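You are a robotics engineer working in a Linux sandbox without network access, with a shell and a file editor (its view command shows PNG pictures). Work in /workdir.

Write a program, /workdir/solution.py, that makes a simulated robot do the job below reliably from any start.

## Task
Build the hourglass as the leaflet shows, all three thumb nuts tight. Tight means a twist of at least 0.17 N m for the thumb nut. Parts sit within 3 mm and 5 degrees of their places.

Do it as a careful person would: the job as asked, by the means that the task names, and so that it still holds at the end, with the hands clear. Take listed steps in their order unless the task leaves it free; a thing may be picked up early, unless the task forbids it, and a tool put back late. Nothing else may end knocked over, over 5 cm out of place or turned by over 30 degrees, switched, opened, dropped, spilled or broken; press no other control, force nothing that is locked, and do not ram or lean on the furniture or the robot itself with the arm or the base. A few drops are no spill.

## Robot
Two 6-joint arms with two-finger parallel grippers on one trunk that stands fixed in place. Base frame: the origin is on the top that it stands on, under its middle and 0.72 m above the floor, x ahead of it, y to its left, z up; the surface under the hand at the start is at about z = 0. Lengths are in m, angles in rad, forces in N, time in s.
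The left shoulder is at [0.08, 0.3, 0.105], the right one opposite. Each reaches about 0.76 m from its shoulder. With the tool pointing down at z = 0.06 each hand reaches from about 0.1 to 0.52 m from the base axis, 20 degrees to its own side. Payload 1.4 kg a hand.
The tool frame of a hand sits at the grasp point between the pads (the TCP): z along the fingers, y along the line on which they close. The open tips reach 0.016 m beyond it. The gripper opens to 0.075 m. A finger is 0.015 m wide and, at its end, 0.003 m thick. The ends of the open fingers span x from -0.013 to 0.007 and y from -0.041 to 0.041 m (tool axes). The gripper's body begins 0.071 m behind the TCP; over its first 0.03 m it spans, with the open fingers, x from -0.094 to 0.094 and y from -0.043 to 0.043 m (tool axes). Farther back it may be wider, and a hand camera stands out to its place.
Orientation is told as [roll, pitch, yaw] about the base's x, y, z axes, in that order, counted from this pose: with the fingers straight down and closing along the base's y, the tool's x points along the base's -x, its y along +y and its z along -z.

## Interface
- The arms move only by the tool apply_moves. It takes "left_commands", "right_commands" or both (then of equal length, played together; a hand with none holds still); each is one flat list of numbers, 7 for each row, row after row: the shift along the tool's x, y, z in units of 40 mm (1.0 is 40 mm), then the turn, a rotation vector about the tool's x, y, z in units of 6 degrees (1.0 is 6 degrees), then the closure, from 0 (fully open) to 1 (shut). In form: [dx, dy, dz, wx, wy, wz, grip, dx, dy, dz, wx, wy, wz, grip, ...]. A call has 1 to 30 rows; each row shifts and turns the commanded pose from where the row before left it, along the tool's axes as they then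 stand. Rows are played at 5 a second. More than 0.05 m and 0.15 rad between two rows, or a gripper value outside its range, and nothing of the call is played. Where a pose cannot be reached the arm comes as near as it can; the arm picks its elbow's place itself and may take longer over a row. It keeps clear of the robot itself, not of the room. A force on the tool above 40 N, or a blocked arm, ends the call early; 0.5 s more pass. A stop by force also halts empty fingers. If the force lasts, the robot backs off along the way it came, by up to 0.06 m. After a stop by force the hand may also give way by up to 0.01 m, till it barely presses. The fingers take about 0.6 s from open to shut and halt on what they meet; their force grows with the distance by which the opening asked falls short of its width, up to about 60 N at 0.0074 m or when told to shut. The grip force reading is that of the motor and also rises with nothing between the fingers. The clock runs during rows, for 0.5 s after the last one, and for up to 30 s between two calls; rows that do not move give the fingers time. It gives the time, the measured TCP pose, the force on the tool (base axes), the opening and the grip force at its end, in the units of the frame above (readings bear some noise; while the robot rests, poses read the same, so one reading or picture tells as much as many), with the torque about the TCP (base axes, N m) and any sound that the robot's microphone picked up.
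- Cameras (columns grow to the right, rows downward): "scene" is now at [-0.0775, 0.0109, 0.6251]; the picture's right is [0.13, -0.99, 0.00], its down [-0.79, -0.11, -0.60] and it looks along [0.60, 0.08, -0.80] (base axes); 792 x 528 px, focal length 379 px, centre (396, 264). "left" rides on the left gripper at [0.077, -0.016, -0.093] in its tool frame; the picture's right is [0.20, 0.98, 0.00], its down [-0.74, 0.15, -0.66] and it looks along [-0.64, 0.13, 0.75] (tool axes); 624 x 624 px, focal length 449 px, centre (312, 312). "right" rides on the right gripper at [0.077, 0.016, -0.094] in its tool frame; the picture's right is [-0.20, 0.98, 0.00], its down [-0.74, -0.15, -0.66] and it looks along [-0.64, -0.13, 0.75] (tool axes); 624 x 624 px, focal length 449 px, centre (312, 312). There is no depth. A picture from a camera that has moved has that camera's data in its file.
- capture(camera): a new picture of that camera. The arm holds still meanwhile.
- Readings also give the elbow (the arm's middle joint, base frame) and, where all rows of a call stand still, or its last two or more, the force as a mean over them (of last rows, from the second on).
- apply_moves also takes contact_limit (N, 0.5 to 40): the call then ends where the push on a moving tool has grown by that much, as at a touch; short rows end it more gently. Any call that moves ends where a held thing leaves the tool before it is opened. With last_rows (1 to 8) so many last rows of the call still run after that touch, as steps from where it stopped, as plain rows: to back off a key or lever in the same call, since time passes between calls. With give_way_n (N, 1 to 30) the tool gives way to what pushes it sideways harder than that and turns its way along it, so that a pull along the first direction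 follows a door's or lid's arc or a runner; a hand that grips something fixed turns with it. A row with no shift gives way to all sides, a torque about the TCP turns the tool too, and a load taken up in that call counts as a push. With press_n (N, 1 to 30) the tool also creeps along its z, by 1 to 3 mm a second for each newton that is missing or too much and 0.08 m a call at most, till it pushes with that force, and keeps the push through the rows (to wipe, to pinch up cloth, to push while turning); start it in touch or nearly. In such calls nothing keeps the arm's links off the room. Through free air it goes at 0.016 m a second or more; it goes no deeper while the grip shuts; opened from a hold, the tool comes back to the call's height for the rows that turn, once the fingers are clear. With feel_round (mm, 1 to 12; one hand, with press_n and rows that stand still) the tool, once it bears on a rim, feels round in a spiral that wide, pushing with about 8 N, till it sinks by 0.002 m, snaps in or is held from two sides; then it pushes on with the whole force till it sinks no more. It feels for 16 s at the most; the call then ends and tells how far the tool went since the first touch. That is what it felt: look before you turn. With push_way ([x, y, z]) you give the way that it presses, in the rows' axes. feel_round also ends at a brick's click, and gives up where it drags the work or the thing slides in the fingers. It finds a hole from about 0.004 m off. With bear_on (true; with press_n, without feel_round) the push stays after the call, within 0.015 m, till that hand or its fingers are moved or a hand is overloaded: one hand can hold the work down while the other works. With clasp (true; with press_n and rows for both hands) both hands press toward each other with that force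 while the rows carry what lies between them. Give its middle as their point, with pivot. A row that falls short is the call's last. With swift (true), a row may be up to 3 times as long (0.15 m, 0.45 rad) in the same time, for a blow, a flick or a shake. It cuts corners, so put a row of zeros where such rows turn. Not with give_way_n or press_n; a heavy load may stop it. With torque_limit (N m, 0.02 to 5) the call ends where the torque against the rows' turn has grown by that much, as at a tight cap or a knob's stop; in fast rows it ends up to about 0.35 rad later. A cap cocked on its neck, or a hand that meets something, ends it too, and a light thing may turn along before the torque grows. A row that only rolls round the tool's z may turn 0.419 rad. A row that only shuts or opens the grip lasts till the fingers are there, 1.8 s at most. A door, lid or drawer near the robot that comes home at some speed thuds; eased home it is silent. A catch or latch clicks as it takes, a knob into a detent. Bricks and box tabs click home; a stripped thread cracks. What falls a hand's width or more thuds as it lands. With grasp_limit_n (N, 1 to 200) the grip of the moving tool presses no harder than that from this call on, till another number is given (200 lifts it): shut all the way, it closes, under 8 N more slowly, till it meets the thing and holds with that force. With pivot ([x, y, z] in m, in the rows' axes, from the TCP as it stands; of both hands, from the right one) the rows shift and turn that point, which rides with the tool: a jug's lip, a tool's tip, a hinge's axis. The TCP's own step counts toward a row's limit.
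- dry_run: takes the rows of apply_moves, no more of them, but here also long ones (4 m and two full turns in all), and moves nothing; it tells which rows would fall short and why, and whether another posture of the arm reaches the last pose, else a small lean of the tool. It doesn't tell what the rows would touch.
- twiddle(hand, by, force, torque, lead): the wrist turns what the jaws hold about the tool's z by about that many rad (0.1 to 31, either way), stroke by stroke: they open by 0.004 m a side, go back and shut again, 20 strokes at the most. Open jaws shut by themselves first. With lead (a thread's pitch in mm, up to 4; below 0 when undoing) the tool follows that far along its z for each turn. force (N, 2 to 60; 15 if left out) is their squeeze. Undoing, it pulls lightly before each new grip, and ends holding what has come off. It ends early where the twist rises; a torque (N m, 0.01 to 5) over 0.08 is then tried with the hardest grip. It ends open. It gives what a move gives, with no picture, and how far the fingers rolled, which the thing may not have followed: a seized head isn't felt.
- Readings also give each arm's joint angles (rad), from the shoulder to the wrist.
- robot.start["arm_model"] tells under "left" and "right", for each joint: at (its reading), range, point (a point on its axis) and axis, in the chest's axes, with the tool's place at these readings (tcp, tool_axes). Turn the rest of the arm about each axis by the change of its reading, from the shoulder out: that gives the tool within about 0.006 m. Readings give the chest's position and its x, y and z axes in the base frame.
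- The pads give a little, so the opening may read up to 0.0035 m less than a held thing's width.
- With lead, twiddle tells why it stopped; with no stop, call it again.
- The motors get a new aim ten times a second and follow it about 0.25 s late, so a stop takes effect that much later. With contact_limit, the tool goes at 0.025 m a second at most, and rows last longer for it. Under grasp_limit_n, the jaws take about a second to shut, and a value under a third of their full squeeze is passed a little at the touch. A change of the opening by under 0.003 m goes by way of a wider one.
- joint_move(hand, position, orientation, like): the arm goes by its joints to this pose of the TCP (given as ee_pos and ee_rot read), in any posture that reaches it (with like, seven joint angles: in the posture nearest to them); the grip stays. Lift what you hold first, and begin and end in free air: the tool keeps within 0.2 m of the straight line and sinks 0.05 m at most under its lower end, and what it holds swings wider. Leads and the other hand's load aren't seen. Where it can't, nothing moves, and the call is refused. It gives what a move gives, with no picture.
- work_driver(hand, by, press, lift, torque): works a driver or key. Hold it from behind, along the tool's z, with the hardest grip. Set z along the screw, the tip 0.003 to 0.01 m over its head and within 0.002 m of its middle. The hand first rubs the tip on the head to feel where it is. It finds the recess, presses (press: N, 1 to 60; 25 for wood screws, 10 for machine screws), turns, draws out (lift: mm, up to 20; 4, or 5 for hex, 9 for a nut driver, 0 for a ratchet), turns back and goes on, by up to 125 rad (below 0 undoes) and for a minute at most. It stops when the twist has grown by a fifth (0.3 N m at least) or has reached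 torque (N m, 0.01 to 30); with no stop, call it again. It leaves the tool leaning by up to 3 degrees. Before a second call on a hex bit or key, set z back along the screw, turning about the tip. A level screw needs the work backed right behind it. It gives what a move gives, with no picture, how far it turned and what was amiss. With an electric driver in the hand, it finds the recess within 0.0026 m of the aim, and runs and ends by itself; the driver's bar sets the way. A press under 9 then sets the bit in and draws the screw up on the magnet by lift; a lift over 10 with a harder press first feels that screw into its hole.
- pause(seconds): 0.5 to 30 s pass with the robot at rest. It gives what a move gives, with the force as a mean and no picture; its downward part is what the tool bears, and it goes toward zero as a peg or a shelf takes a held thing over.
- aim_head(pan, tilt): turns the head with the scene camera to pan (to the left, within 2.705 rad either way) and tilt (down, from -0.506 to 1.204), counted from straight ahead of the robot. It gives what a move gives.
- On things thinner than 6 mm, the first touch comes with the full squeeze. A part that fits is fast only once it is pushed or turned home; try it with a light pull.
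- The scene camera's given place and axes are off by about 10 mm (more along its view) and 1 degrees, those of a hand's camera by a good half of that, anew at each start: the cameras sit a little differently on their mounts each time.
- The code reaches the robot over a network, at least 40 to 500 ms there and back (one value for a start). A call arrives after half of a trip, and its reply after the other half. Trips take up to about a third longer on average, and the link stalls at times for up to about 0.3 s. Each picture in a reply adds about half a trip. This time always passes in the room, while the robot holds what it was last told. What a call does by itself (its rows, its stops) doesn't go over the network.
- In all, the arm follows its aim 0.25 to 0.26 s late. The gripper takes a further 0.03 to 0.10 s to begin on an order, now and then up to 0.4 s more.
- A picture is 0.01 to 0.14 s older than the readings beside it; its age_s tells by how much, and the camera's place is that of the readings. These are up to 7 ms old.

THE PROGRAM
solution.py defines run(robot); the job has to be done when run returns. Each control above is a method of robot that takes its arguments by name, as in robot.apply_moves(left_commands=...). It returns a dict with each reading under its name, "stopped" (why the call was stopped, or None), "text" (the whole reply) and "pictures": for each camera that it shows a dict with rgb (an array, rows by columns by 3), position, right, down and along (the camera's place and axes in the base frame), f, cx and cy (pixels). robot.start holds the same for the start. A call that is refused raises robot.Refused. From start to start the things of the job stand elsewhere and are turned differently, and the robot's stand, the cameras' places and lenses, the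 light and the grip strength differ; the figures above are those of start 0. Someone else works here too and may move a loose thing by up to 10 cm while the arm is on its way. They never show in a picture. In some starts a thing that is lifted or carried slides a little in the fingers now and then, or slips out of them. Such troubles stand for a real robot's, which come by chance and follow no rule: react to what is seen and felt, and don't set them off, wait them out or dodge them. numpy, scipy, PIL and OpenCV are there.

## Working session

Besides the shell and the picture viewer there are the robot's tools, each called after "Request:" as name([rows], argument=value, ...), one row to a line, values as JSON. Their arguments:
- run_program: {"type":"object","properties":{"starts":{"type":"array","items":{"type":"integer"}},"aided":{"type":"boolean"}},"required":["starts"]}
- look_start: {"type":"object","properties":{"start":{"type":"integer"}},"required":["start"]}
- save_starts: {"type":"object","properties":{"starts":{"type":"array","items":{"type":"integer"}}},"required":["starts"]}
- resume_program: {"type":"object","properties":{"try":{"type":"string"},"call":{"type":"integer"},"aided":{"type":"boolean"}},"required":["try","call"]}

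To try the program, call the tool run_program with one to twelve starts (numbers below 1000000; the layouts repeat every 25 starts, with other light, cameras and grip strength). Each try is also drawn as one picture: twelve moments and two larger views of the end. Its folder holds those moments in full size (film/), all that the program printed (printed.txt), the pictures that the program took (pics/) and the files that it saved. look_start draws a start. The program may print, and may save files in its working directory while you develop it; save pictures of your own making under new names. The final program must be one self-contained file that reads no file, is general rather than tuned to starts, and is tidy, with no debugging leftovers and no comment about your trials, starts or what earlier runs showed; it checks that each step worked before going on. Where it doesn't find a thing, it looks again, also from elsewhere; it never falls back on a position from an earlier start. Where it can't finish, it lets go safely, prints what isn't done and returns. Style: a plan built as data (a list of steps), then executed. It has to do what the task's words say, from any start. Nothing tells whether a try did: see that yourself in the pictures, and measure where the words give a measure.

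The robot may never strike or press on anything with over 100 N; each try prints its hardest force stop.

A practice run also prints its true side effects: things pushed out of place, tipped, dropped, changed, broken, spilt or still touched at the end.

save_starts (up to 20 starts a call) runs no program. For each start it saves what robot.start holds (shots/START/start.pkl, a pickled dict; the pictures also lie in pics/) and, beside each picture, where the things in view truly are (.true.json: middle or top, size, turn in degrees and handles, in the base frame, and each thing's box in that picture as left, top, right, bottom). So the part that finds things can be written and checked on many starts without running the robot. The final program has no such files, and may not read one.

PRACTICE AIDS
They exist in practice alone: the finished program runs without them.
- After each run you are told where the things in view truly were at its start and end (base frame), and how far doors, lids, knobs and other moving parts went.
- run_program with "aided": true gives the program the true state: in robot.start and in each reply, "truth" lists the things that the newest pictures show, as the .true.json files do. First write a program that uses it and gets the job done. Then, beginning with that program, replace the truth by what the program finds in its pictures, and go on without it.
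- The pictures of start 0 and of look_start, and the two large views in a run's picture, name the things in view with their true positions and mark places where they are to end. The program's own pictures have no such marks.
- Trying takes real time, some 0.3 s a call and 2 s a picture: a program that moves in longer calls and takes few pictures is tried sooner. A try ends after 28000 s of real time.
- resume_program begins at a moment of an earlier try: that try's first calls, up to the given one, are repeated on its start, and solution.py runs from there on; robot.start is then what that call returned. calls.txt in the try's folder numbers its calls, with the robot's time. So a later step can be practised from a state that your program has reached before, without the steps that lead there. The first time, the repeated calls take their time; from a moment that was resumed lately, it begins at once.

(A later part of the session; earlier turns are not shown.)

```bash
cd /workdir; ls; wc -l src/*; cat src/92_skills.py
```

```text
build
dev
pics
runs
shots
solution.py
src
start0
tmp
    37 src/00_head.py
   142 src/10_geometry.py
   250 src/20_shapes.py
    71 src/30_kinematics.py
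   258 src/40_vision.py
   184 src/50_estimate.py
   156 src/60_arm.py
   333 src/70_world.py
   129 src/80_room.py
   215 src/82_motion.py
   329 src/85_grasp.py
   175 src/90_scout.py
   527 src/92_skills.py
    57 src/95_plan.py
  2863 total
# ------------------------------------------------------------------ skills

LINE_UP_GAP = 4 * MM
# Where to aim when a part has not gone on, along and across the camera's view.
SECOND_TRIES = np.array([(0, 0), (1, 0), (-1, 0), (2, 0), (-2, 0), (0.5, 1), (0.5, -1), (-1, 1),
                         (-1, -1), (3, 0), (-3, 0), (2, 1), (2, -1)]) * MM
TIGHT = 0.17   # N m
LIGHT_GRIP, HARD_GRIP = 20, 58   # N

class Builder:
    """The skills that the steps of the plan call on."""

    def __init__(self, robot):
        self.world = World(robot)
        self.movers = {side: Mover(self.world, arm) for side, arm in self.world.arms.items()}
        self.scout = Scout(self.world, self.movers)
        self.grip = None

    def holder(self):
        return next((mover for mover in self.movers.values() if mover.arm.held), None)

    def lift_hands(self, _):
        self.scout.lift_hands()

    def survey(self, _):
        self.scout.survey()

    # Taking hold

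    def fetch(self, seat):
        """Ends with a part in a hand, held so that it can be fitted; gives that hand's mover."""
        for _ in range(5):
            mover = self.holder() or self.pick_up(seat)
            if self.grip.fits and np.isfinite(self.landing(mover, seat).cost):
                return mover
            self.grip.penalty += self.grip.fits
            places = Places(self.world, mover.arm.held)
            self.set_down(mover, places, places.onward(seat)[1])
        raise Trouble(f"the {seat.shape.name} can't be brought into a grip that serves")

    def spare_parts(self, shape):
        """The parts to choose from; one that lies amiss on the foot comes before all others."""
        world = self.world
        if not world.loose(shape):
            self.scout.search(shape)
        return [part for part in world.loose(shape) if part.parent is world.foot] or world.loose(shape)

    def pick_up(self, seat):
        world, parts = self.world, self.spare_parts(seat.shape)
        for margin, by_table in itertools.product((SCENERY_MARGIN, 0.0, -10 * MM), (False, True)):
            with world.keeping_from_scenery(margin):
                pick = choose_pick(world, parts, seat, by_table)
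                if np.isfinite(pick.cost):
                    mover = self.movers[pick.arm.side]
                    self.take(mover, pick.part, pick.grip, pick.approach)
                    return mover
        place, eyes = parts[0].middle, []
        for _ in range(2):
            self.scout.view(self.scout.nearest(place), place, 0.25, parts[0], eyes)
            self.scout.comb(SEARCH_ORDER)
        raise Trouble(f"no {seat.shape.name} can be taken as it lies")

    def take(self, mover, part, grip, approach):
        world, arm = self.world, mover.arm
        self.scout.ready(mover)
        if not part.found:
            raise Trouble(f"the {part.shape.name} was not where it had been seen")
        mover.travel(approach.postures[0], grip.opening)
        tool = turn(Z, approach.spin) @ grip.tool
        for height in (18 * MM, 0.0):
            self.sight(mover, part)
            room = Room(world, arm, grip.opening, touched=[part])
            way = shift(z=np.linspace(height + 20 * MM, 0, 4)) @ part.pose @ tool
            postures, spare = arm.solve(way)
            if (spare.min() < 0 or room.clearance(postures).min() < -2 * MM
                    or norm((way[0, :3, 3] - arm.pose[:3, 3])[:2]) > 15 * MM):
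                raise Trouble(f"the {part.shape.name} lies otherwise than it seemed")
            goal = shift(z=height) @ part.pose @ tool
            mover.glide(shift(z=1.5 * MM) @ goal, GENTLE if height else SLOW)
            mover.settle(goal, goal[:3, 3], tolerance(2.5, 2 + height / 4, 5, 8))
        world.look(arm.side, [part])
        goal = part.pose @ tool
        mover.settle(goal, goal[:3, 3], tolerance(1.6, 1.2, 4, 6))
        mover.shut(grip.force)
        if abs(arm.gap - grip.width) > 5 * MM:
            mover.open_to(grip.opening)
            part.loosen(3 * part.leeway())
            raise Trouble(f"the fingers did not close on the {part.shape.name}")
        lift = 40 * MM
        if part.parent is world.foot and part.shape in (COLLAR, COLUMN, TOP):
            lift = ROD_TOP + 12 * MM - part.local[2, 3]
        self.note_hold(arm, part, inverse(tool))
        self.grip = grip
        mover.glide(shift(z=lift) @ arm.pose, GENTLE / 2)
        self.check_hold(mover)

    @staticmethod
    def note_hold(arm, part, meant):
        """The jaws have centred the part between them and squared it to their pads."""
        part.attach(arm)
        part.loosen(part.leeway() * [0.5, 12, 0.5, 4, 0.7, 4])
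        square = np.r_[0, 0, 0, unit(cross(part.local[:3, 2], np.eye(3)[Y]))]
        centred = twist_about(PAD - part.local[:3, 3])[Y]
        part.measure(arm, meant, np.outer(square, square) / DEG ** 2
                     + np.outer(centred, centred) / (0.5 * MM) ** 2)
        arm.held = part

    def sight(self, mover, part):
        """Makes sure with the hand's camera that a loose part is still there."""
        world = self.world
        world.look(mover.arm.side)
        if not world.sees(part):
            back = mover.arm.joints
            self.scout.view(mover, part.middle, 0.25, part)
            if world.sees(part):
                mover.travel(back)
        if not world.sees(part):
            place = part.middle
            world.forget(part)
            self.scout.comb([part.shape], [part.shape], around=place)
            if not part.found:
                mover.withdraw()
                self.scout.search(part.shape, place)
            raise Trouble(f"the {part.shape.name} was not where it had been seen")
        self.scout.comb(SEARCH_ORDER)

    def has_slipped(self, arm):
        return arm.held and arm.gap < self.grip.width / 2 + 2 * MM

    def check_hold(self, mover, others=None):
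        """Makes sure that the part is still in the fingers, and sees how it sits in them."""
        arm, part = mover.arm, mover.arm.held
        if self.has_slipped(arm):
            raise Trouble(f"the {part.shape.name} has slipped out of the fingers")
        part.loosen(0.1 * part.leeway())
        self.world.look(arm.side, others and [*others, part])

    def set_down(self, mover, places, onward=0.0):
        """Puts the held part on the table, at the place from which it is best to go on."""
        world, arm, part = self.world, mover.arm, mover.arm.held
        costs = places.reaching(arm, part.local, self.grip.opening) + np.reshape(onward, (-1, 1))
        if np.isinf(costs.min(initial=np.inf)):
            raise Trouble(f"there is no place to set the {part.shape.name} down")
        place = places.poses[np.unravel_index(costs.argmin(), costs.shape)]
        mover.travel(arm.solve(shift(z=HOVER) @ place @ inverse(part.local))[0])
        for height in (10 * MM, 0.0):
            self.check_hold(mover)
            goal = shift(z=height) @ place @ inverse(part.local)
            mover.glide(shift(z=2 * MM) @ goal, GENTLE / 2)
            mover.settle(goal, place[:3, 3], tolerance(6, 1 + height / 4, 2, 20))
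        mover.open_to(self.grip.opening)
        arm.held = None
        place[:2, 3] = part.pose[:2, 3]
        part.put(world.base, place, doubt(4, 0.3, 0.3, 6))
        mover.withdraw()
        self.scout.view(mover, part.middle, 0.25, part)
        self.sight(mover, part)

    # Putting in place

    def place_of(self, seat):
        """The seat's pose, in line with the part that it mates with."""
        pose = self.world.foot.pose @ seat.pose
        for mate in self.world.assembly():
            if mate.shape is seat.mate:
                pose[:2, 3] = (mate.pose @ shift(z=mate.shape.height))[:2, 3]
        return pose

    def landing(self, mover, seat):
        arm, part = mover.arm, mover.arm.held
        return cheapest(seat_approaches(self.world, arm, part, part.local, arm.gap + 8 * MM, seat,
                                        seat_spins(part.shape), -0.02))

    def bring(self, mover, seat):
        """Carries the held part to the seat and lowers it there."""
        world, part = self.world, mover.arm.held
        approach, foot_was = self.landing(mover, seat), world.foot.pose
        mover.travel(approach.postures[0])
        self.check_hold(mover)
        if not world.sees(world.foot):
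            self.scout.glance(world.foot.middle)
        if world.foot.misses or norm((world.foot.pose - foot_was)[:3, 3]) > 8 * MM:
            self.scout.comb([FOOT])
            raise Trouble("the foot is not where it had been seen")

        def tools(way, place):
            shifts = shift(*world.foot.pose[:3, :3] @ np.reshape(way, (-1, 3)).T)
            return shifts @ place @ turn(Z, approach.spin) @ inverse(part.local)

        over = seat.entry + LINE_UP_GAP
        before = approach.way[approach.way[:, 2] > over + 3 * MM]
        mover.glide(tools(np.vstack([before, UP * (over + MM)]), self.place_of(seat)), GENTLE / 2)
        if seat.entry:
            self.enter(mover, seat, approach.spin)
        if seat.shape is NUT:
            return
        end, place = approach.way[-1] + UP * MM, world.foot.pose @ seat.pose
        if seat.mate:
            goal = tools(UP * self.height_over(part, seat), place)[0]
            mover.settle(goal, part.pose[:3, 3], tolerance(0.7, 2, 2, 20))
        if self.height_over(part, seat) > end[2] + 1.5 * MM:
            mover.glide(tools(end, place), GENTLE / 2, free=False)

    def height_over(self, part, seat):
        return (part.pose - self.place_of(seat))[2, 3]

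    def enter(self, mover, seat, spin):
        """Lines the part up over its rod or hole and dips it, until it goes on."""
        arm, part = mover.arm, mover.arm.held

        def sink(depth, pace):
            """Lowers it by the shoulder alone; gives how far it is below the entry."""
            way = self.height_over(part, seat) - seat.entry + depth
            mover.follow(arm.joints + [[0, way / fall, 0, 0, 0, 0]], pace, free=False)
            return seat.entry - self.height_over(part, seat)

        enough = 3.5 * MM if seat.shape is NUT else 6 * MM
        for aside in SECOND_TRIES:
            fall = self.line_up(mover, seat, spin, aside)
            for depth, least in np.array([(6, 1.0), (10, 3.0), (13, 6.0)]) * MM:
                sunk = sink(depth, SLOW / 2)
                LOG('dip', aside, depth, sunk, mover.lag())
                if sunk > enough and self.is_on(mover, seat, enough - 1.5 * MM):
                    if not seat.mate:
                        self.note_threaded(part, seat)
                    return
                if not least < sunk < enough:
                    break
            sink(-LINE_UP_GAP - 2 * MM, SLOW)
        raise Trouble(f"the {part.shape.name} doesn't go on")

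    def is_on(self, mover, seat, depth):
        """Looks whether the held part has gone on so deep, and not slid in the fingers or past."""
        self.check_hold(mover, self.world.assembly())
        off = (mover.arm.held.pose - self.place_of(seat))[:3, 3]
        LOG('is_on', off * 1000, (seat.entry - off[2]) * 1000)
        return off[2] < seat.entry - depth and norm(off[:2]) < 5 * MM

    def note_threaded(self, part, seat):
        """A part on its rods can't be far from their line."""
        pose = part.pose_in(self.world.foot)
        pose[:2, 3] = seat.pose[:2, 3]
        part.measure(self.world.foot, pose, np.diag([1, 1, 0, 0, 0, 0]) / (0.7 * MM) ** 2)

    def line_up(self, mover, seat, spin, aside):
        """Puts the part on the arc by which the shoulder alone will lower it into place.

        Gives how far it falls for each radian of the shoulder.
        """
        world, arm, part = self.world, mover.arm, mover.arm.held
        for tries_left in reversed(range(5)):
            self.check_hold(mover, world.assembly())
            mouth = shift(z=seat.entry) @ self.place_of(seat) @ turn(Z, spin)
            arc = (twist_about(mouth[:3, 3]) @ arm.twists)[:3, 1]
            view = unit((mouth - arm.camera.pose)[:3, 3] * [1, 1, 0])
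            goal = shift(*arc / arc[2] * LINE_UP_GAP + aside @ [view, cross(UP, view)]) @ mouth
            along_arc = np.eye(6)
            along_arc[:2, 2] = -arc[:2] / arc[2]
            scale = tolerance(0.4, 2.5, 4, 0.5 if part.shape is TOP else 15) @ along_arc
            if not tries_left or norm(scale @ twist_to(goal, part.pose)) < 1.3:
                return -arc[2]
            if lean(inverse(goal) @ part.pose) > 3 * DEG:
                mover.glide(shift(z=2 * MM) @ goal @ inverse(part.local), SLOW)
            mover.settle(goal @ inverse(part.local), goal[:3, 3], scale)

    def release(self, mover, seat):
        """Lets the part go where it is; it should come to rest on the seat."""
        world, part = self.world, mover.arm.held
        mover.open_to(min(self.grip.width + 12 * MM, self.grip.opening))
        self.suppose_seated(mover.arm, seat)
        mover.withdraw()
        return part

    def suppose_seated(self, arm, seat):
        """The part has left the hand over the seat."""
        part, foot = arm.held, self.world.foot
        was, arm.held = part.pose_in(foot), None
        rest = turn(Z, heading(was[:3, 0]))
        rest[:3, 3] = *was[:2, 3], NUT_START if seat.shape is NUT else seat.pose[2, 3]
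        if seat.shape in (COLLAR, COLUMN, NUT):
            rest[:2, 3] = seat.pose[:2, 3]
        part.put(foot, rest, doubt(1.2, 1.5, 1.2, 1))

    def locate(self, part, seat=None):
        """Looks at a part on the foot; from elsewhere too, unless it is seen on its seat."""
        world, mover = self.world, self.scout.nearest(part.middle)
        eyes, seen = [mover.arm.camera.pose[:3, 3]], False
        world.look(mover.arm.side)
        for tries_left in reversed(range(4)):
            seen |= world.sees(part)
            if seen and (seat is None or self.sits(part, seat)):
                return
            if tries_left:
                self.scout.view(mover, part.middle, 0.2, part, eyes)
        if seen:
            raise Trouble(f"the {part.shape.name} doesn't sit right")
        place = part.middle
        world.forget(part)
        self.scout.search(part.shape, place)
        raise Trouble(f"the {part.shape.name} has not stayed in its place")

    @staticmethod
    def sits(part, seat):
        off = twist_to(part.local, seat.pose)
        slack = NUT_START - NUT_LEVEL if part.shape is NUT else 0
        return (norm(off[:2]) < 2.8 * MM and -2.5 * MM < off[2] < 2.5 * MM + slack
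                and lean(part.local) < 4 * DEG)

    def occupant(self, seat):
        """The part that is thought to be on the seat, if any."""
        return next((part for part in self.world.all_of(seat.shape)
                     if part.found and part.parent is self.world.foot and self.sits(part, seat)), None)

    def fit(self, seat):
        """Fetches a part, puts it on its seat and checks it there."""
        part = self.occupant(seat)
        if part is None:
            mover = self.fetch(seat)
            self.bring(mover, seat)
            part = self.release(mover, seat)
        self.locate(part, seat)
        part.fitted = True
        return part

    # The cork ring in the recess

    def slide_in(self, seat):
        """Sets a cork ring down on the foot and slides it into the recess.

        The hand is too wide to hold the ring over the recess, between the rods.
        """
        world = self.world
        ring = next((cork for cork in world.loose(CORK) if cork.parent is world.foot), None)
        if ring is None:
            gap = min((in_gap(rod) for rod in RODS), key=self.cost_of_gap)
            mover = self.fetch(gap)
            self.bring(mover, gap)
            ring = self.release(mover, gap)
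        for _ in range(8):
            self.locate(ring)
            if self.sits(ring, seat):
                ring.fitted = True
                return
            self.push(ring, self.place_of(seat)[:3, 3])
        raise Trouble("the cork ring doesn't drop into the recess")

    def cost_of_gap(self, gap):
        """How hard it is to set a cork ring down in this gap and to push it on from there."""
        world, mover = self.world, self.holder()
        cost = min(pushes(world, arm, world.foot, self.place_of(gap)[:3, 3], world.foot.middle)[0]
                   for arm in world.arms.values())
        if mover:
            return cost + min(self.landing(mover, gap).cost, 50)
        return cost + min(choose_pick(world, self.spare_parts(CORK), gap).cost, 50)

    def push(self, ring, goal):
        """Pushes a ring on the foot a stretch toward the goal."""
        world, start = self.world, ring.pose[:3, 3]
        options = {mover: pushes(world, mover.arm, ring, start, goal)
                   for mover in self.movers.values()}
        mover = min(options, key=lambda mover: options[mover][0])
        cost, tool = options[mover]
        if np.isinf(cost):
            raise Trouble("the fingers can't get behind the cork ring")
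        self.scout.ready(mover)
        arm, way, left = mover.arm, unit((goal - start) * [1, 1, 0]), norm((goal - start)[:2])
        length = left + 4 * MM if left < 20 * MM else min(left - 12 * MM, 21 * MM)
        behind = shift(*-4 * MM * way) @ tool
        off = twist_to(behind, arm.pose)
        if norm(off[:3]) > 15 * MM or norm(off[3:]) > 0.15:
            mover.withdraw()
            above = shift(*-10 * MM * way + 18 * MM * UP) @ behind
            mover.travel(arm.solve(above)[0], 0.0)
            world.look(arm.side)
        mover.glide(shift(z=MM) @ behind, SLOW)
        mover.settle(behind, behind[:3, 3], tolerance(1.0, 1.0, 4, 4))
        mover.glide(shift(*length * way) @ tool, SLOW / 2)
        moved = np.clip(dot((arm.pose - tool)[:3, 3], way), 0, left)
        rest = shift(*moved * way) @ ring.pose
        rest[2, 3] = RECESS_FLOOR + 2 * MM if left - moved < 4 * MM else FOOT_HEIGHT
        ring.put(world.foot, inverse(world.foot.pose) @ shift(*rest[:3, 3]),
                 doubt(2.5, 2.5, 4) if left - moved < 8 * MM else doubt(2.5, 0.3, 0.3))
        mover.glide(shift(*-4 * MM * way) @ arm.pose, SLOW)

    # The marble top

    def cover(self, seat):
        """Puts the top on the rods, and presses it down if it hangs on the upper cork ring."""
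        world, top = self.world, self.world.top
        if not (top.found and top.parent is world.foot and self.height_over(top, seat) < 19 * MM):
            mover = self.fetch(seat)
            self.bring(mover, seat)
            self.release(mover, seat)
        for _ in range(3):
            self.locate(top)
            if self.height_over(top, seat) < 1.5 * MM and lean(top.local) < 1.5 * DEG:
                break
            self.press_down(top)
        self.fit(seat)

    def press_down(self, top):
        arm, tool = choose_press(self.world, top)
        mover = self.movers[arm.side]
        self.scout.ready(mover)
        mover.travel(arm.solve(shift(z=25 * MM) @ tool)[0], 0.0)
        rubbing = shift(*(circle(6) * 2 * MM - 14 * MM * UP).T) @ tool
        mover.glide([tool, *rubbing, shift(z=25 * MM) @ tool], SLOW, free=False)
        for part in [top, *self.world.all_of(CORK), self.world.bulb]:
            part.loosen(2 * part.leeway())

    # The thumb nuts

    def screw_on(self, seat):
        """Sets a thumb nut on its rod and turns it down with a light grip, which then slips."""
        nut, turned_low = self.fit(seat), 0.0
        for mover, tools in self.holds(nut, seat, LIGHT_GRIP, turns=9):
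            stopped = self.wring(mover, tools, GENTLE, torque_limit=0.22)
            if nut.local[2, 3] < NUT_LEVEL + 1.5 * MM:
                turned_low += len(tools) * STROKE_STEP
                if stopped or turned_low > 1.3 * 2 * np.pi:
                    break
        self.leave(nut, seat)

    def tighten(self, seat):
        """Turns a nut with a hard grip, a little at a time, until it is well over tight.

        Either the motors read such a twist for several steps, or the hourglass begins
        to turn on the table, which takes about 0.3 N m.
        """
        world, nut = self.world, self.fit(seat)
        foot_was, excess = world.foot.pose, 0.0
        for mover, tools in self.holds(nut, seat, HARD_GRIP, turns=3):
            for tool in tools[1::2]:
                self.wring(mover, tool, SLOW / 2)
                excess = max(0.0, excess + mover.twist() - TIGHT)
                world.foot.loosen(twist_about((world.foot.pose - nut.pose)[:3, 3]) * doubt(0.5, 0, 0, 2))
                world.look(mover.arm.side, [world.top] + world.assembly())
                LOG('tight', mover.twist(), excess, np.degrees(twist_to(world.foot.pose, foot_was)[5]), mover.lag() * STIFFNESS)
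                if excess > 0.25 or twist_to(world.foot.pose, foot_was)[5] < -4 * DEG:
                    return self.leave(nut, seat)

    def holds(self, nut, seat, force, turns):
        """Takes a new hold of a nut for each stroke.

        Yields the mover, and the tool's poses that turn the nut clockwise from there.
        """
        world = self.world
        arm, grip, spins = choose_stroke(world, nut)
        mover = self.movers[arm.side]
        self.scout.ready(mover)

        def tools(spins, lift=0.0):
            place = (world.foot.pose @ seat.pose)[:2, 3]
            return shift(*place, max(nut.pose[2, 3], NUT_LEVEL) + lift) @ turn(Z, spins) @ grip.tool

        postures, spare = arm.solve(tools(spins, 30 * MM))
        mover.travel(postures[(spare + 0.1 * spins).argmax()], grip.opening)
        for _ in range(int(turns * 2 * np.pi / (spins[0] - spins[-1]))):
            turned = wrap(spins[0] - heading(arm.pose[:3, 1]) + np.pi / 2 - 2) + 2
            mover.glide(tools(spins[0] - np.linspace(turned, 0, 12)[1:], 4 * MM), FAST)
            nut.loosen(doubt(0.1, 0.4, 0.2))
            world.foot.loosen(0.3 * world.foot.leeway())
            world.look(arm.side, [world.foot, world.top, nut])
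            if world.top.misses > 1:
                raise Trouble("the hourglass is not where it had been seen")
            mover.glide(tools(spins[0]), SLOW)
            mover.settle(tools(spins[0]), nut.middle, tolerance(1.2, 1.2, 4, 8))
            mover.shut(force)
            if abs(arm.gap - grip.width) > 4 * MM:
                mover.open_to(grip.opening)
                raise Trouble("the fingers did not close on the thumb nut")
            yield mover, tools(spins[1:], -0.5 * MM)
            LOG('stroke', nut.local[2, 3], mover.twist(), arm.gap)
            mover.open_to(grip.opening)
        raise Trouble("the thumb nut doesn't come to a stop")

    @staticmethod
    def wring(mover, tools, pace, **options):
        """Turns the hand on a nut; gives whether the nut has stopped it."""
        try:
            mover.glide(tools, pace, free=False, **options)
        except Stopped as stop:
            if "torque" not in str(stop) and "left the tool" not in str(stop):
                raise
            return "torque" in str(stop)
        return False

    def leave(self, nut, seat):
        self.scout.at_work.open_to(STROKE_GRIPS[0].opening)
        self.scout.at_work.withdraw()
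        self.locate(nut, seat)

    # When something has gone wrong

    def recover(self, seat):
        """Gets the hands out of the way, and finds what has slipped from them or been moved."""
        world, lost = self.world, None
        for mover in self.movers.values():
            arm, part = mover.arm, mover.arm.held
            over_seat = part and world.foot.found and norm(
                (part.pose - self.place_of(seat))[:2, 3]) < 4 * MM
            if self.has_slipped(arm) and over_seat:
                self.suppose_seated(arm, seat)
            elif self.has_slipped(arm):
                arm.held, lost = None, (part.shape, part.middle)
                world.forget(part)
            elif over_seat and self.height_over(part, seat) < seat.entry + 10 * MM:
                rise = seat.entry + 12 * MM - self.height_over(part, seat)
                mover.glide(shift(z=rise) @ arm.pose, SLOW, free=False)
            if not arm.held and mover.closure == 1:
                mover.open_to(arm.gap + 14 * MM)
            if mover not in self.scout.parked:
                mover.withdraw()
        if lost:
            self.scout.search(*lost)
        if self.scout.calibrated and not world.foot.found:
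            self.scout.search(FOOT)

    def let_go(self):
        """Sets down what is held and folds the arms away."""
        mover = self.holder()
        if mover:
            with contextlib.suppress(Trouble):
                self.set_down(mover, Places(self.world, mover.arm.held))
        for mover in self.movers.values():
            with contextlib.suppress(Trouble):
                self.scout.park(mover)
```

```bash
cd /workdir; cat src/82_motion.py src/95_plan.py src/60_arm.py
```

```text
# ------------------------------------------------------------------ motion

FRICTION = np.array([0.006, 0.013, 0.014, 0.017, 0.013, 0.012])   # as a lag, rad
STIFFNESS = np.array([80, 80, 80, 10, 10, 10])
LEAST_STEP = 0.0015
ROW_UNITS = np.repeat([40 * MM, 6 * DEG], 3)
JOINT_SETS = np.array(list(itertools.product((False, True), repeat=6))[1:])
FAST, GENTLE, SLOW = 42 * MM, 22 * MM, 7 * MM   # for each row


class Mover:
    """Drives one arm. Its joints are soft and stick, so each is aimed beyond its goal."""

    def __init__(self, world, arm):
        self.world, self.robot, self.arm = world, world.robot, arm
        self.aims = arm.motors.copy()
        self.ways = np.zeros(6, int)                            # how each joint last moved
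        self.lags = np.array([0 * FRICTION, FRICTION, -FRICTION])   # indexed by way
        self.closure = 1 - min(arm.gap / FULL_GAP, 1)
        self.reading = None

    def room(self, gap=None, straddling=False):
        held = self.arm.held
        return Room(self.world, self.arm, gap or self.arm.gap, held and (held, held.local),
                    straddling=straddling)

    def play(self, aims, **options):
        """Sends the motors' aims, one for each row."""
        arm, steps = self.arm, [self.aims]
        for aim in aims:
            whole = twist_to(arm.tool_at(aim), arm.tool_at(steps[-1]))
            count = int(max(norm(whole[:3]) / 0.045, norm(whole[3:]) / 0.135)) + 1
            steps += list(np.linspace(steps[-1], aim, count + 1)[1:])
        for chunk in np.array_split(steps[1:], (len(steps) + 28) // 30):
            tools = arm.tool_at(np.vstack([self.aims, chunk]))
            rows = [[*twist_to(step, np.eye(4)) / ROW_UNITS, self.closure]
                    for step in inverse(tools[:-1]) @ tools[1:]]
            commands = {arm.side + "_commands": np.ravel(rows).tolist()}
            if sweep(self.aims, chunk).max() > 30 * MM or arm.guard_gaps(chunk).min() < 10 * MM:
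                self.rehearse(commands, chunk)
            self.reading, self.aims = self.robot.apply_moves(**commands, **options), chunk[-1]
            arm.read(self.reading)
            if self.reading["stopped"] or "out of reach" in self.reading["text"]:
                why = self.reading["stopped"] or "out of reach"
                self.restart()
                raise Stopped(f"the {arm.side} arm was stopped: {why}")

    def rehearse(self, commands, aims):
        """Asks the robot whether it can play these rows."""
        answer = self.robot.dry_run(**commands).get(self.arm.side + " hand would fall short")
        first = re.search(r"row (\d+)", str(answer))
        if first:
            arm = self.arm
            arm.barred.append(aims[int(first[1]) - 1] + arm.joints - arm.motors)
            raise Barred(f"the {arm.side} arm can't go the way that was planned")

    def restart(self):
        """After a stop, makes the place where the hand is its aim."""
        side = self.arm.side
        self.aims, self.ways = self.arm.motors.copy(), np.zeros(6, int)
        try:
            self.arm.read(self.robot.joint_move(
                hand=side, position=list(self.reading[side + "_ee_pos"]),
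                orientation=list(self.reading[side + "_ee_rot"]),
                like=list(self.reading[side + "_joint angles"])))
        except self.robot.Refused:
            pass

    def sag(self, joints):
        return self.arm.load_torques(joints) / STIFFNESS

    def lag(self):
        """How far each joint is aimed beyond where it is, apart from the load's weight."""
        return self.aims + self.sag(self.arm.joints) - self.arm.motors

    def twist(self):
        """The clockwise torque about the vertical that the hand is read to exert."""
        return self.reading[self.arm.side + "_ft_torque"][Z]

    def follow(self, postures, pace=GENTLE, free=True, **options):
        """Moves through true postures at a pace, or a pace for each posture."""
        postures = np.vstack([self.arm.joints, postures])
        lengths = np.r_[0, np.cumsum(norm(np.diff(postures, axis=0) * LEVERS) + 1e-9)]
        paces = np.broadcast_to(pace, len(postures) - 1)
        aims, reached, moved, mark = [], postures[0], np.zeros(6, bool), 0.0
        before = self.arm.motors
        while mark < lengths[-1]:
            ahead = (lengths[1:] >= mark) & (lengths[:-1] <= mark + 50 * MM)
            mark += min(paces[ahead].min(), 10 * MM + mark, 3 * MM + 0.55 * (lengths[-1] - mark))
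            joints = np.array([np.interp(mark, lengths, column) for column in postures.T])
            change = joints - reached
            going = (abs(change) > LEAST_STEP) | (moved & (change * self.ways > 0))
            self.ways = np.where(going, np.sign(change).astype(int), self.ways)
            reached, moved = np.where(going, joints, reached), moved | going
            aim = self.arm.motors_for(reached) + self.lags[self.ways, range(6)] - self.sag(reached)
            aims.append(np.clip(np.where(moved, aim, self.aims), LOWEST, HIGHEST))
        self.play(aims + aims[-1:], **options)
        if free:
            self.learn_lags(before)

    def learn_lags(self, before):
        for joint, lag in enumerate(self.lag()):
            way = self.ways[joint]
            if (self.arm.motors[joint] - before[joint]) * way > LEAST_STEP:
                usual = way * FRICTION[joint]
                lag = np.clip(lag, usual - 1.2 * FRICTION[joint], usual + 1.2 * FRICTION[joint])
                self.lags[way, joint] += 0.6 * (lag - self.lags[way, joint])

    def travel(self, goal, gap=None):
        """Goes to a posture by a way that keeps clear of everything, with the jaws set so."""
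        arm = self.arm
        gap = arm.gap if gap is None else gap
        widest = max(gap, arm.gap)
        if not arm.held and self.room(widest).clearance(arm.joints) < 6 * MM:
            self.withdraw(widest)
        if abs(gap - arm.gap) > 2 * MM:
            if self.room(widest).clearance(arm.joints) < 0:
                raise Trouble("there is no room to move the fingers")
            self.open_to(gap)
        fastest = FAST if arm.held is None or arm.held.shape.mass < 0.1 else GENTLE
        for last in (False, False, False, True):
            room = self.room()
            postures = room.route(arm.joints, goal)
            paces = np.clip(SLOW + 0.8 * room.clearance(postures), SLOW, fastest)
            try:
                return self.follow(postures, paces)
            except Barred:
                if last or self.room().clearance(goal) < 0:
                    raise

    def glide(self, tools, pace=GENTLE, free=True, **options):
        """Moves the tool along straight lines through these poses."""
        poses = [self.arm.pose]
        for tool in np.reshape(tools, (-1, 4, 4)):
            whole = twist_to(tool, poses[-1])
            count = int(norm(whole[:3]) / (15 * MM) + norm(whole[3:]) / 0.1) + 1
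            poses += list(nudge(poses[-1], np.linspace(0, 1, count + 1)[1:, None] * whole))
        postures, spare = self.arm.solve(np.array(poses[1:]))
        if spare.min() < -0.01:
            raise Trouble("the hand can't go straight on from here")
        self.follow(postures, pace, free, **options)

    def withdraw(self, gap=None):
        """Draws the hand straight out of a tight spot, to where it has room for this gap."""
        back = -self.arm.pose[:3, 2]
        level = unit(back * [1, 1, 0])
        ways = unit(np.array([UP, back, UP + back, level + 0.2 * UP, level + UP]))
        lengths = np.arange(5, 200, 10) * MM
        tools = shift(*(ways[:, None] * lengths[:, None]).T).swapaxes(0, 1) @ self.arm.pose
        postures, spare = self.arm.solve(tools)
        clear = self.room(straddling=True).clearance(postures)
        costs = np.cumsum(np.where(spare > 0.02, np.exp(-clear / (4 * MM)) + 0.1, np.inf), 1)
        costs += 30 * np.exp(-self.room(gap).clearance(postures) / (10 * MM))
        way, end = np.unravel_index(costs.argmin(), costs.shape)
        if np.isfinite(costs[way, end]):
            self.follow(postures[way, :end + 1], GENTLE * 0.7)

    def rise(self, height=0.29):
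        """Lifts the hand straight up; it must lean outward to get so high."""
        start, postures = self.arm.pose, []
        outward = turn(Z, self.arm.joints[0])
        leans = outward @ turn(Y, -np.arange(0, 1.2, 0.01)) @ inverse(outward)
        for z in np.linspace(start[2, 3], height, 12)[1:]:
            tools = leans @ start
            tools[:, :3, 3] = *start[:2, 3], z
            joints, spare = self.arm.solve(tools)
            postures.append(joints[(spare > 0.04).argmax()])
        self.follow(np.array(postures))

    def settle(self, goal, point, scale):
        """Brings the tool to the goal by small steps of as few joints as will do.

        The scale maps an error, as a twist about the point, to one that is small
        enough below 1. Gives whether it became so.
        """
        scale = scale @ twist_about(point)
        stuck = np.zeros(6)
        for _ in range(7):
            error = scale @ twist_about(-self.arm.pose[:3, 3]) @ twist_to(goal, self.arm.pose)
            if norm(error) < 1:
                return True
            steps = self.best_steps(scale @ self.arm.twists, error)
            ways = np.sign(steps).astype(int)
            onward = ways == self.ways
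            lags = np.where(onward, ways * np.maximum(ways * self.lag(), 0.6 * FRICTION),
                            0.8 * self.lags[ways, range(6)])
            aim = self.arm.motors + steps + lags + stuck * ways - self.sag(self.arm.joints)
            aim = np.clip(np.where(ways != 0, aim, self.aims), LOWEST, HIGHEST)
            before, self.ways = self.arm.motors, np.where(ways != 0, ways, self.ways)
            self.play([aim, aim])
            self.learn_lags(before)
            stuck = 0.001 * ((ways != 0) & (abs(self.arm.motors - before) < 0.0002))
        return False

    def best_steps(self, effects, error):
        """Steps that undo the error, counting what each joint adds by stopping inexactly."""
        columns = effects * JOINT_SETS[:, None]
        rows = np.swapaxes(columns, 1, 2)
        steps = np.linalg.solve(rows @ columns + np.eye(6) / 0.05 ** 2, rows @ error[:, None])
        left = error - (columns @ steps)[..., 0]
        scatter = np.where(steps[..., 0] * self.ways > 0, 0.0008, 0.0016) * norm(rows)
        return steps[(dot(left, left) + dot(scatter, scatter)).argmin(), :, 0]

    def shut(self, force):
        self.closure = 1.0
        self.play([self.aims] * 2, grasp_limit_n=force)

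    def open_to(self, gap):
        self.closure = 1 - min(gap / FULL_GAP, 1)
        self.play([self.aims])


def tolerance(across, up, tilt, spin):
    """A scale for Mover.settle, from mm and degrees."""
    return np.diag(1 / doubt(across, up, tilt, spin))
# -------------------------------------------------------------------- plan

TRIES = 9


@dataclass
class Step:
    title: str
    skill: object
    seat: Seat = None


def for_each_rod(title, skill, shape, level):
    return [Step(f"{title} {rod + 1}", skill, on_rod(shape, rod, level)) for rod in range(3)]


PLAN = [
    Step("lift the hands clear", Builder.lift_hands),
    Step("find the parts", Builder.survey),
    Step("lay a cork ring in the foot's recess", Builder.slide_in,
         between_rods(CORK, RECESS_FLOOR, 5 * MM)),
    Step("stand the bulb in the ring", Builder.fit,
         between_rods(BULB, BULB_LEVEL, 11 * MM, mate=CORK)),
    Step("put the other cork ring on the bulb", Builder.fit,
         from_above(CORK, 0, 0, UPPER_RING_LEVEL, 10 * MM, mate=BULB)),
    *for_each_rod("put a collar on rod", Builder.fit, COLLAR, FOOT_HEIGHT),
    *for_each_rod("put a column on rod", Builder.fit, COLUMN, COLUMN_LEVEL),
    Step("put the marble top on", Builder.cover,
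         from_above(TOP, 0, 0, TOP_LEVEL, ROD_TOP - TOP_LEVEL)),
    *for_each_rod("screw a thumb nut onto rod", Builder.screw_on, NUT, NUT_LEVEL),
    *for_each_rod("tighten the thumb nut on rod", Builder.tighten, NUT, NUT_LEVEL),
]


def attempt(builder, step):
    """Does the step, again after a trouble; raises the last trouble if no try works."""
    for tries_left in reversed(range(TRIES)):
        try:
            return step.skill(builder, step.seat)
        except Trouble as trouble:
            if not tries_left:
                raise
            print(f"  {trouble}; trying again")
            with contextlib.suppress(Trouble):
                builder.recover(step.seat)


def run(robot):
    builder, pending = Builder(robot), list(PLAN)
    try:
        while pending:
            attempt(builder, pending[0])
            pending.pop(0)
        print("The hourglass is built.")
    except (Trouble, robot.Refused) as trouble:
        print(f"Stopped: {trouble}. Not done: {'; '.join(step.title for step in pending)}.")
    builder.let_go()
# -------------------------------------------------------------------- arms

CAMERA_AXES = np.array([[0.203, 0.9792, 0], [-0.7384, 0.1531, -0.6567], [-0.6431, 0.1332, 0.7541]])
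CAMERA_PLACES = {"left": (0.0773, -0.0161, -0.094), "right": (0.0775, 0.016, -0.0925)}
CAMERA_BODY = Solid.box((-0.016, 0.016), (-0.016, 0.016), (-0.026, 0.002))
BASES = {"left": np.array([0.06, 0.3, 0.0]), "right": np.array([0.06, -0.3, 0.0])}
# The robot keeps its hand, as if open, out of boxes about its base and links: centre, half sizes.
GUARD_BOXES = np.array([[(0, 0, 0), (36, 103, 53)], [(8, 0, 91), (44, 33, 29)],
                        [(2, 0, 136), (37, 18, 161)]]) * MM
HAND_SECTIONS = np.array([(15, -9, 6, 43), (-14, -29, 7, 44), (-59, -96, 5, 63), (-91, -92, -3, 58)])
GUARDED_HAND = np.array([(x, side * y, z) for ends in zip(HAND_SECTIONS, HAND_SECTIONS[1:])
                         for z, least, most, y in np.linspace(*ends, 3)
                         for x in np.linspace(least, most, 3) for side in (-1, 0, 1)]) * MM
LINK_MASSES = [(1, 1.3, (0, 0, UPPER_ARM / 2)), (2, 1.0, (0, 0, FOREARM / 2)),
               (3, 0.45, (0, 0, WRIST / 2)), (5, 0.9, (0.008, 0, 0.06))]
OFFSET_DOUBT = np.array([1.5, 1.8, 2.0, 2.2, 2.0, 2.5]) * DEG
SLACK_DOUBT = np.array([0.1, 0.12, 0.15, 0.2, 0.15, 0.2]) * DEG
FLEX = np.array([0, 0.05, 0.2, 0.3, 0.2, 0]) * DEG    # per N m
FLEX_DOUBT = np.array([0, 0.08, 0.25, 0.5, 0.4, 0.4]) * DEG


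def orthonormal(matrix):
    left, _, right = np.linalg.svd(matrix)
    return left @ right


def camera_pose(position, axes):
    pose = shift(*position)
    pose[:3, :3] = orthonormal(np.array(axes, float).T)
    return pose


def camera_mount(side):
    """The pose that a hand's camera is meant to have in the tool's frame."""
    sign = 1 if side == "left" else -1
    return camera_pose(CAMERA_PLACES[side], CAMERA_AXES * [1, sign, 1] * [[sign], [1], [1]])


class Arm(Posed):
    """An arm: what its motors read, where it truly is, and what it was last told.

    A true joint angle is the motor's plus a fixed offset, a slack that changes
    with the posture, and a flex that grows with the weight on the joint.
    """

    def __init__(self, estimate, side, reading):
        self.estimate, self.side = estimate, side
        self.sign = 1 if side == "left" else -1
        self.base = BASES[side]
        self.errors = np.array([np.zeros(6), np.zeros(6), FLEX])
        self.slot = estimate.enrol(self, np.r_[OFFSET_DOUBT, SLACK_DOUBT, FLEX_DOUBT])
        self.mount = camera_mount(side)
        self.camera = Frame(self, self.mount, doubt(5.5, 5.5, 0.45, 0.45))
        self.tips = Frame(self, np.eye(4), np.zeros(6))
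        self.knows_tips = False
        self.held = self.motors = None
        self.barred = []    # postures that the robot has declined
        self.read(reading)

    def tool_at(self, joints):
        return link_frames(self.base, joints)[..., TOOL, :, :]

    def solve(self, tools):
        """The joints for tool poses, and their room to the nearest limit (below 0: no way)."""
        joints, stretch = solve_joints(self.base, tools)
        motors = joints - self.errors[0]
        return joints, np.minimum(np.minimum(motors - LOWEST, HIGHEST - motors).min(-1), stretch)

    def read(self, reading):
        roll, pitch, yaw = reading[self.side + "_ee_rot"]
        self.gap = reading[self.side + "_finger_gap"]
        self.note(shift(*reading[self.side + "_ee_pos"])
                  @ turn(Z, yaw) @ turn(Y, pitch) @ turn(X, roll) @ POINT_DOWN)

    def note(self, tool):
        """Takes in the tool's pose as the motors tell it."""
        motors = self.solve(tool)[0]
        if self.motors is not None:
            keep = np.exp(-norm(motors - self.motors) / 0.8 - 0.002)
            self.estimate.loosen(slice(self.slot.start + 6, self.slot.start + 12),
                                 SLACK_DOUBT * np.sqrt(1 - keep ** 2), keep)
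            self.errors[1] *= keep
        self.motors = motors
        self.torques = self.weight_torques(motors) + self.load_torques(motors)
        self.correct(np.zeros(18))

    def torques_of(self, joints, masses):
        frames, twists = link_frames(self.base, joints), joint_twists(self.base, joints)
        torques = np.zeros(6)
        for link, mass, centre in masses:
            point = (frames[link] @ shift(*centre))[:3, 3]
            torques[:link + 1] -= 9.81 * mass * (twist_about(point) @ twists)[2, :link + 1]
        return torques

    def weight_torques(self, joints):
        return self.torques_of(joints, LINK_MASSES)

    def load_torques(self, joints):
        if self.held is None:
            return np.zeros(6)
        centre = (self.held.local @ shift(z=min(self.held.shape.height / 2, 0.05)))[:3, 3]
        return self.torques_of(joints, [(TOOL, self.held.shape.mass, centre)])

    def motors_for(self, joints):
        """The motor angles that give these true joint angles."""
        offset, slack, flex = self.errors
        return joints - offset - slack - flex * (self.weight_torques(joints)
                                                 + self.load_torques(joints))

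    def correct(self, step):
        self.errors += step.reshape(3, 6)
        offset, slack, flex = self.errors
        self.joints = self.motors + offset + slack + flex * self.torques
        self.frames = link_frames(self.base, self.joints)
        self.pose = self.frames[TOOL]
        self.twists = joint_twists(self.base, self.joints)

    def jacobian(self):
        rows = np.zeros((6, len(self.estimate.covariance)))
        rows[:, self.slot] = np.c_[self.twists, self.twists, self.twists * self.torques]
        return rows

    def body(self, gap):
        """Its solids as (name, link, pose on the link, solid)."""
        parts = [("link", link, np.eye(4), solid) for link, solid in LINKS]
        parts += [("palm", TOOL, np.eye(4), solid) for solid in (PALM, MOTOR)]
        parts.append(("camera", TOOL, self.camera.local, CAMERA_BODY))
        parts.append(("camera", TOOL, shift(0, self.mount[1, 3] / 2, 0), CAMERA_STALK))
        for side in (1, -1):
            aside = shift(y=side * gap / 2)
            parts += [("tip", TOOL, aside, FINGERTIPS[side]),
                      ("finger", TOOL, aside, FINGER_ROOTS[side])]
        return parts

    def guard_gaps(self, motors):
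        """For each posture, how far the hand is from where the robot doesn't let it go."""
        frames = link_frames(self.base, motors)
        points = np.vstack([GUARDED_HAND, carry(self.mount, CAMERA_BODY.corners)])
        zones = [(shift(*base), GUARD_BOXES[0]) for base in BASES.values()]
        zones += [(frames[:, link], GUARD_BOXES[link + 1]) for link in (0, 1)]
        gaps = np.ones(len(motors))
        for frame, (centre, halves) in zones:
            tools = shift(*-centre) @ inverse(frame) @ frames[:, TOOL]
            near = norm(np.maximum(abs(tools[:, :3, 3]) - halves, 0)) < 0.2
            beyond = abs(carry(tools[near], points)) - halves
            distances = norm(np.maximum(beyond, 0)) + np.minimum(beyond.max(-1), 0)
            gaps[near] = np.minimum(gaps[near], distances.min(1))
        return gaps - 5 * MM

    def balls(self):
        """Roughly the room that it takes, for the other arm."""
        knots = np.vstack([self.base, self.frames[[1, 2, 3, 5], :3, 3],
                           carry(self.pose, np.array([[-CRANK, 0, -0.07], [0, 0, -0.03]]))])
        centres = np.vstack([np.linspace(a, b, 6) for a, b in zip(knots, knots[1:])]
                            + [self.camera.pose[:3, 3]])
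        return np.c_[centres, np.full(len(centres), 0.07)]
```

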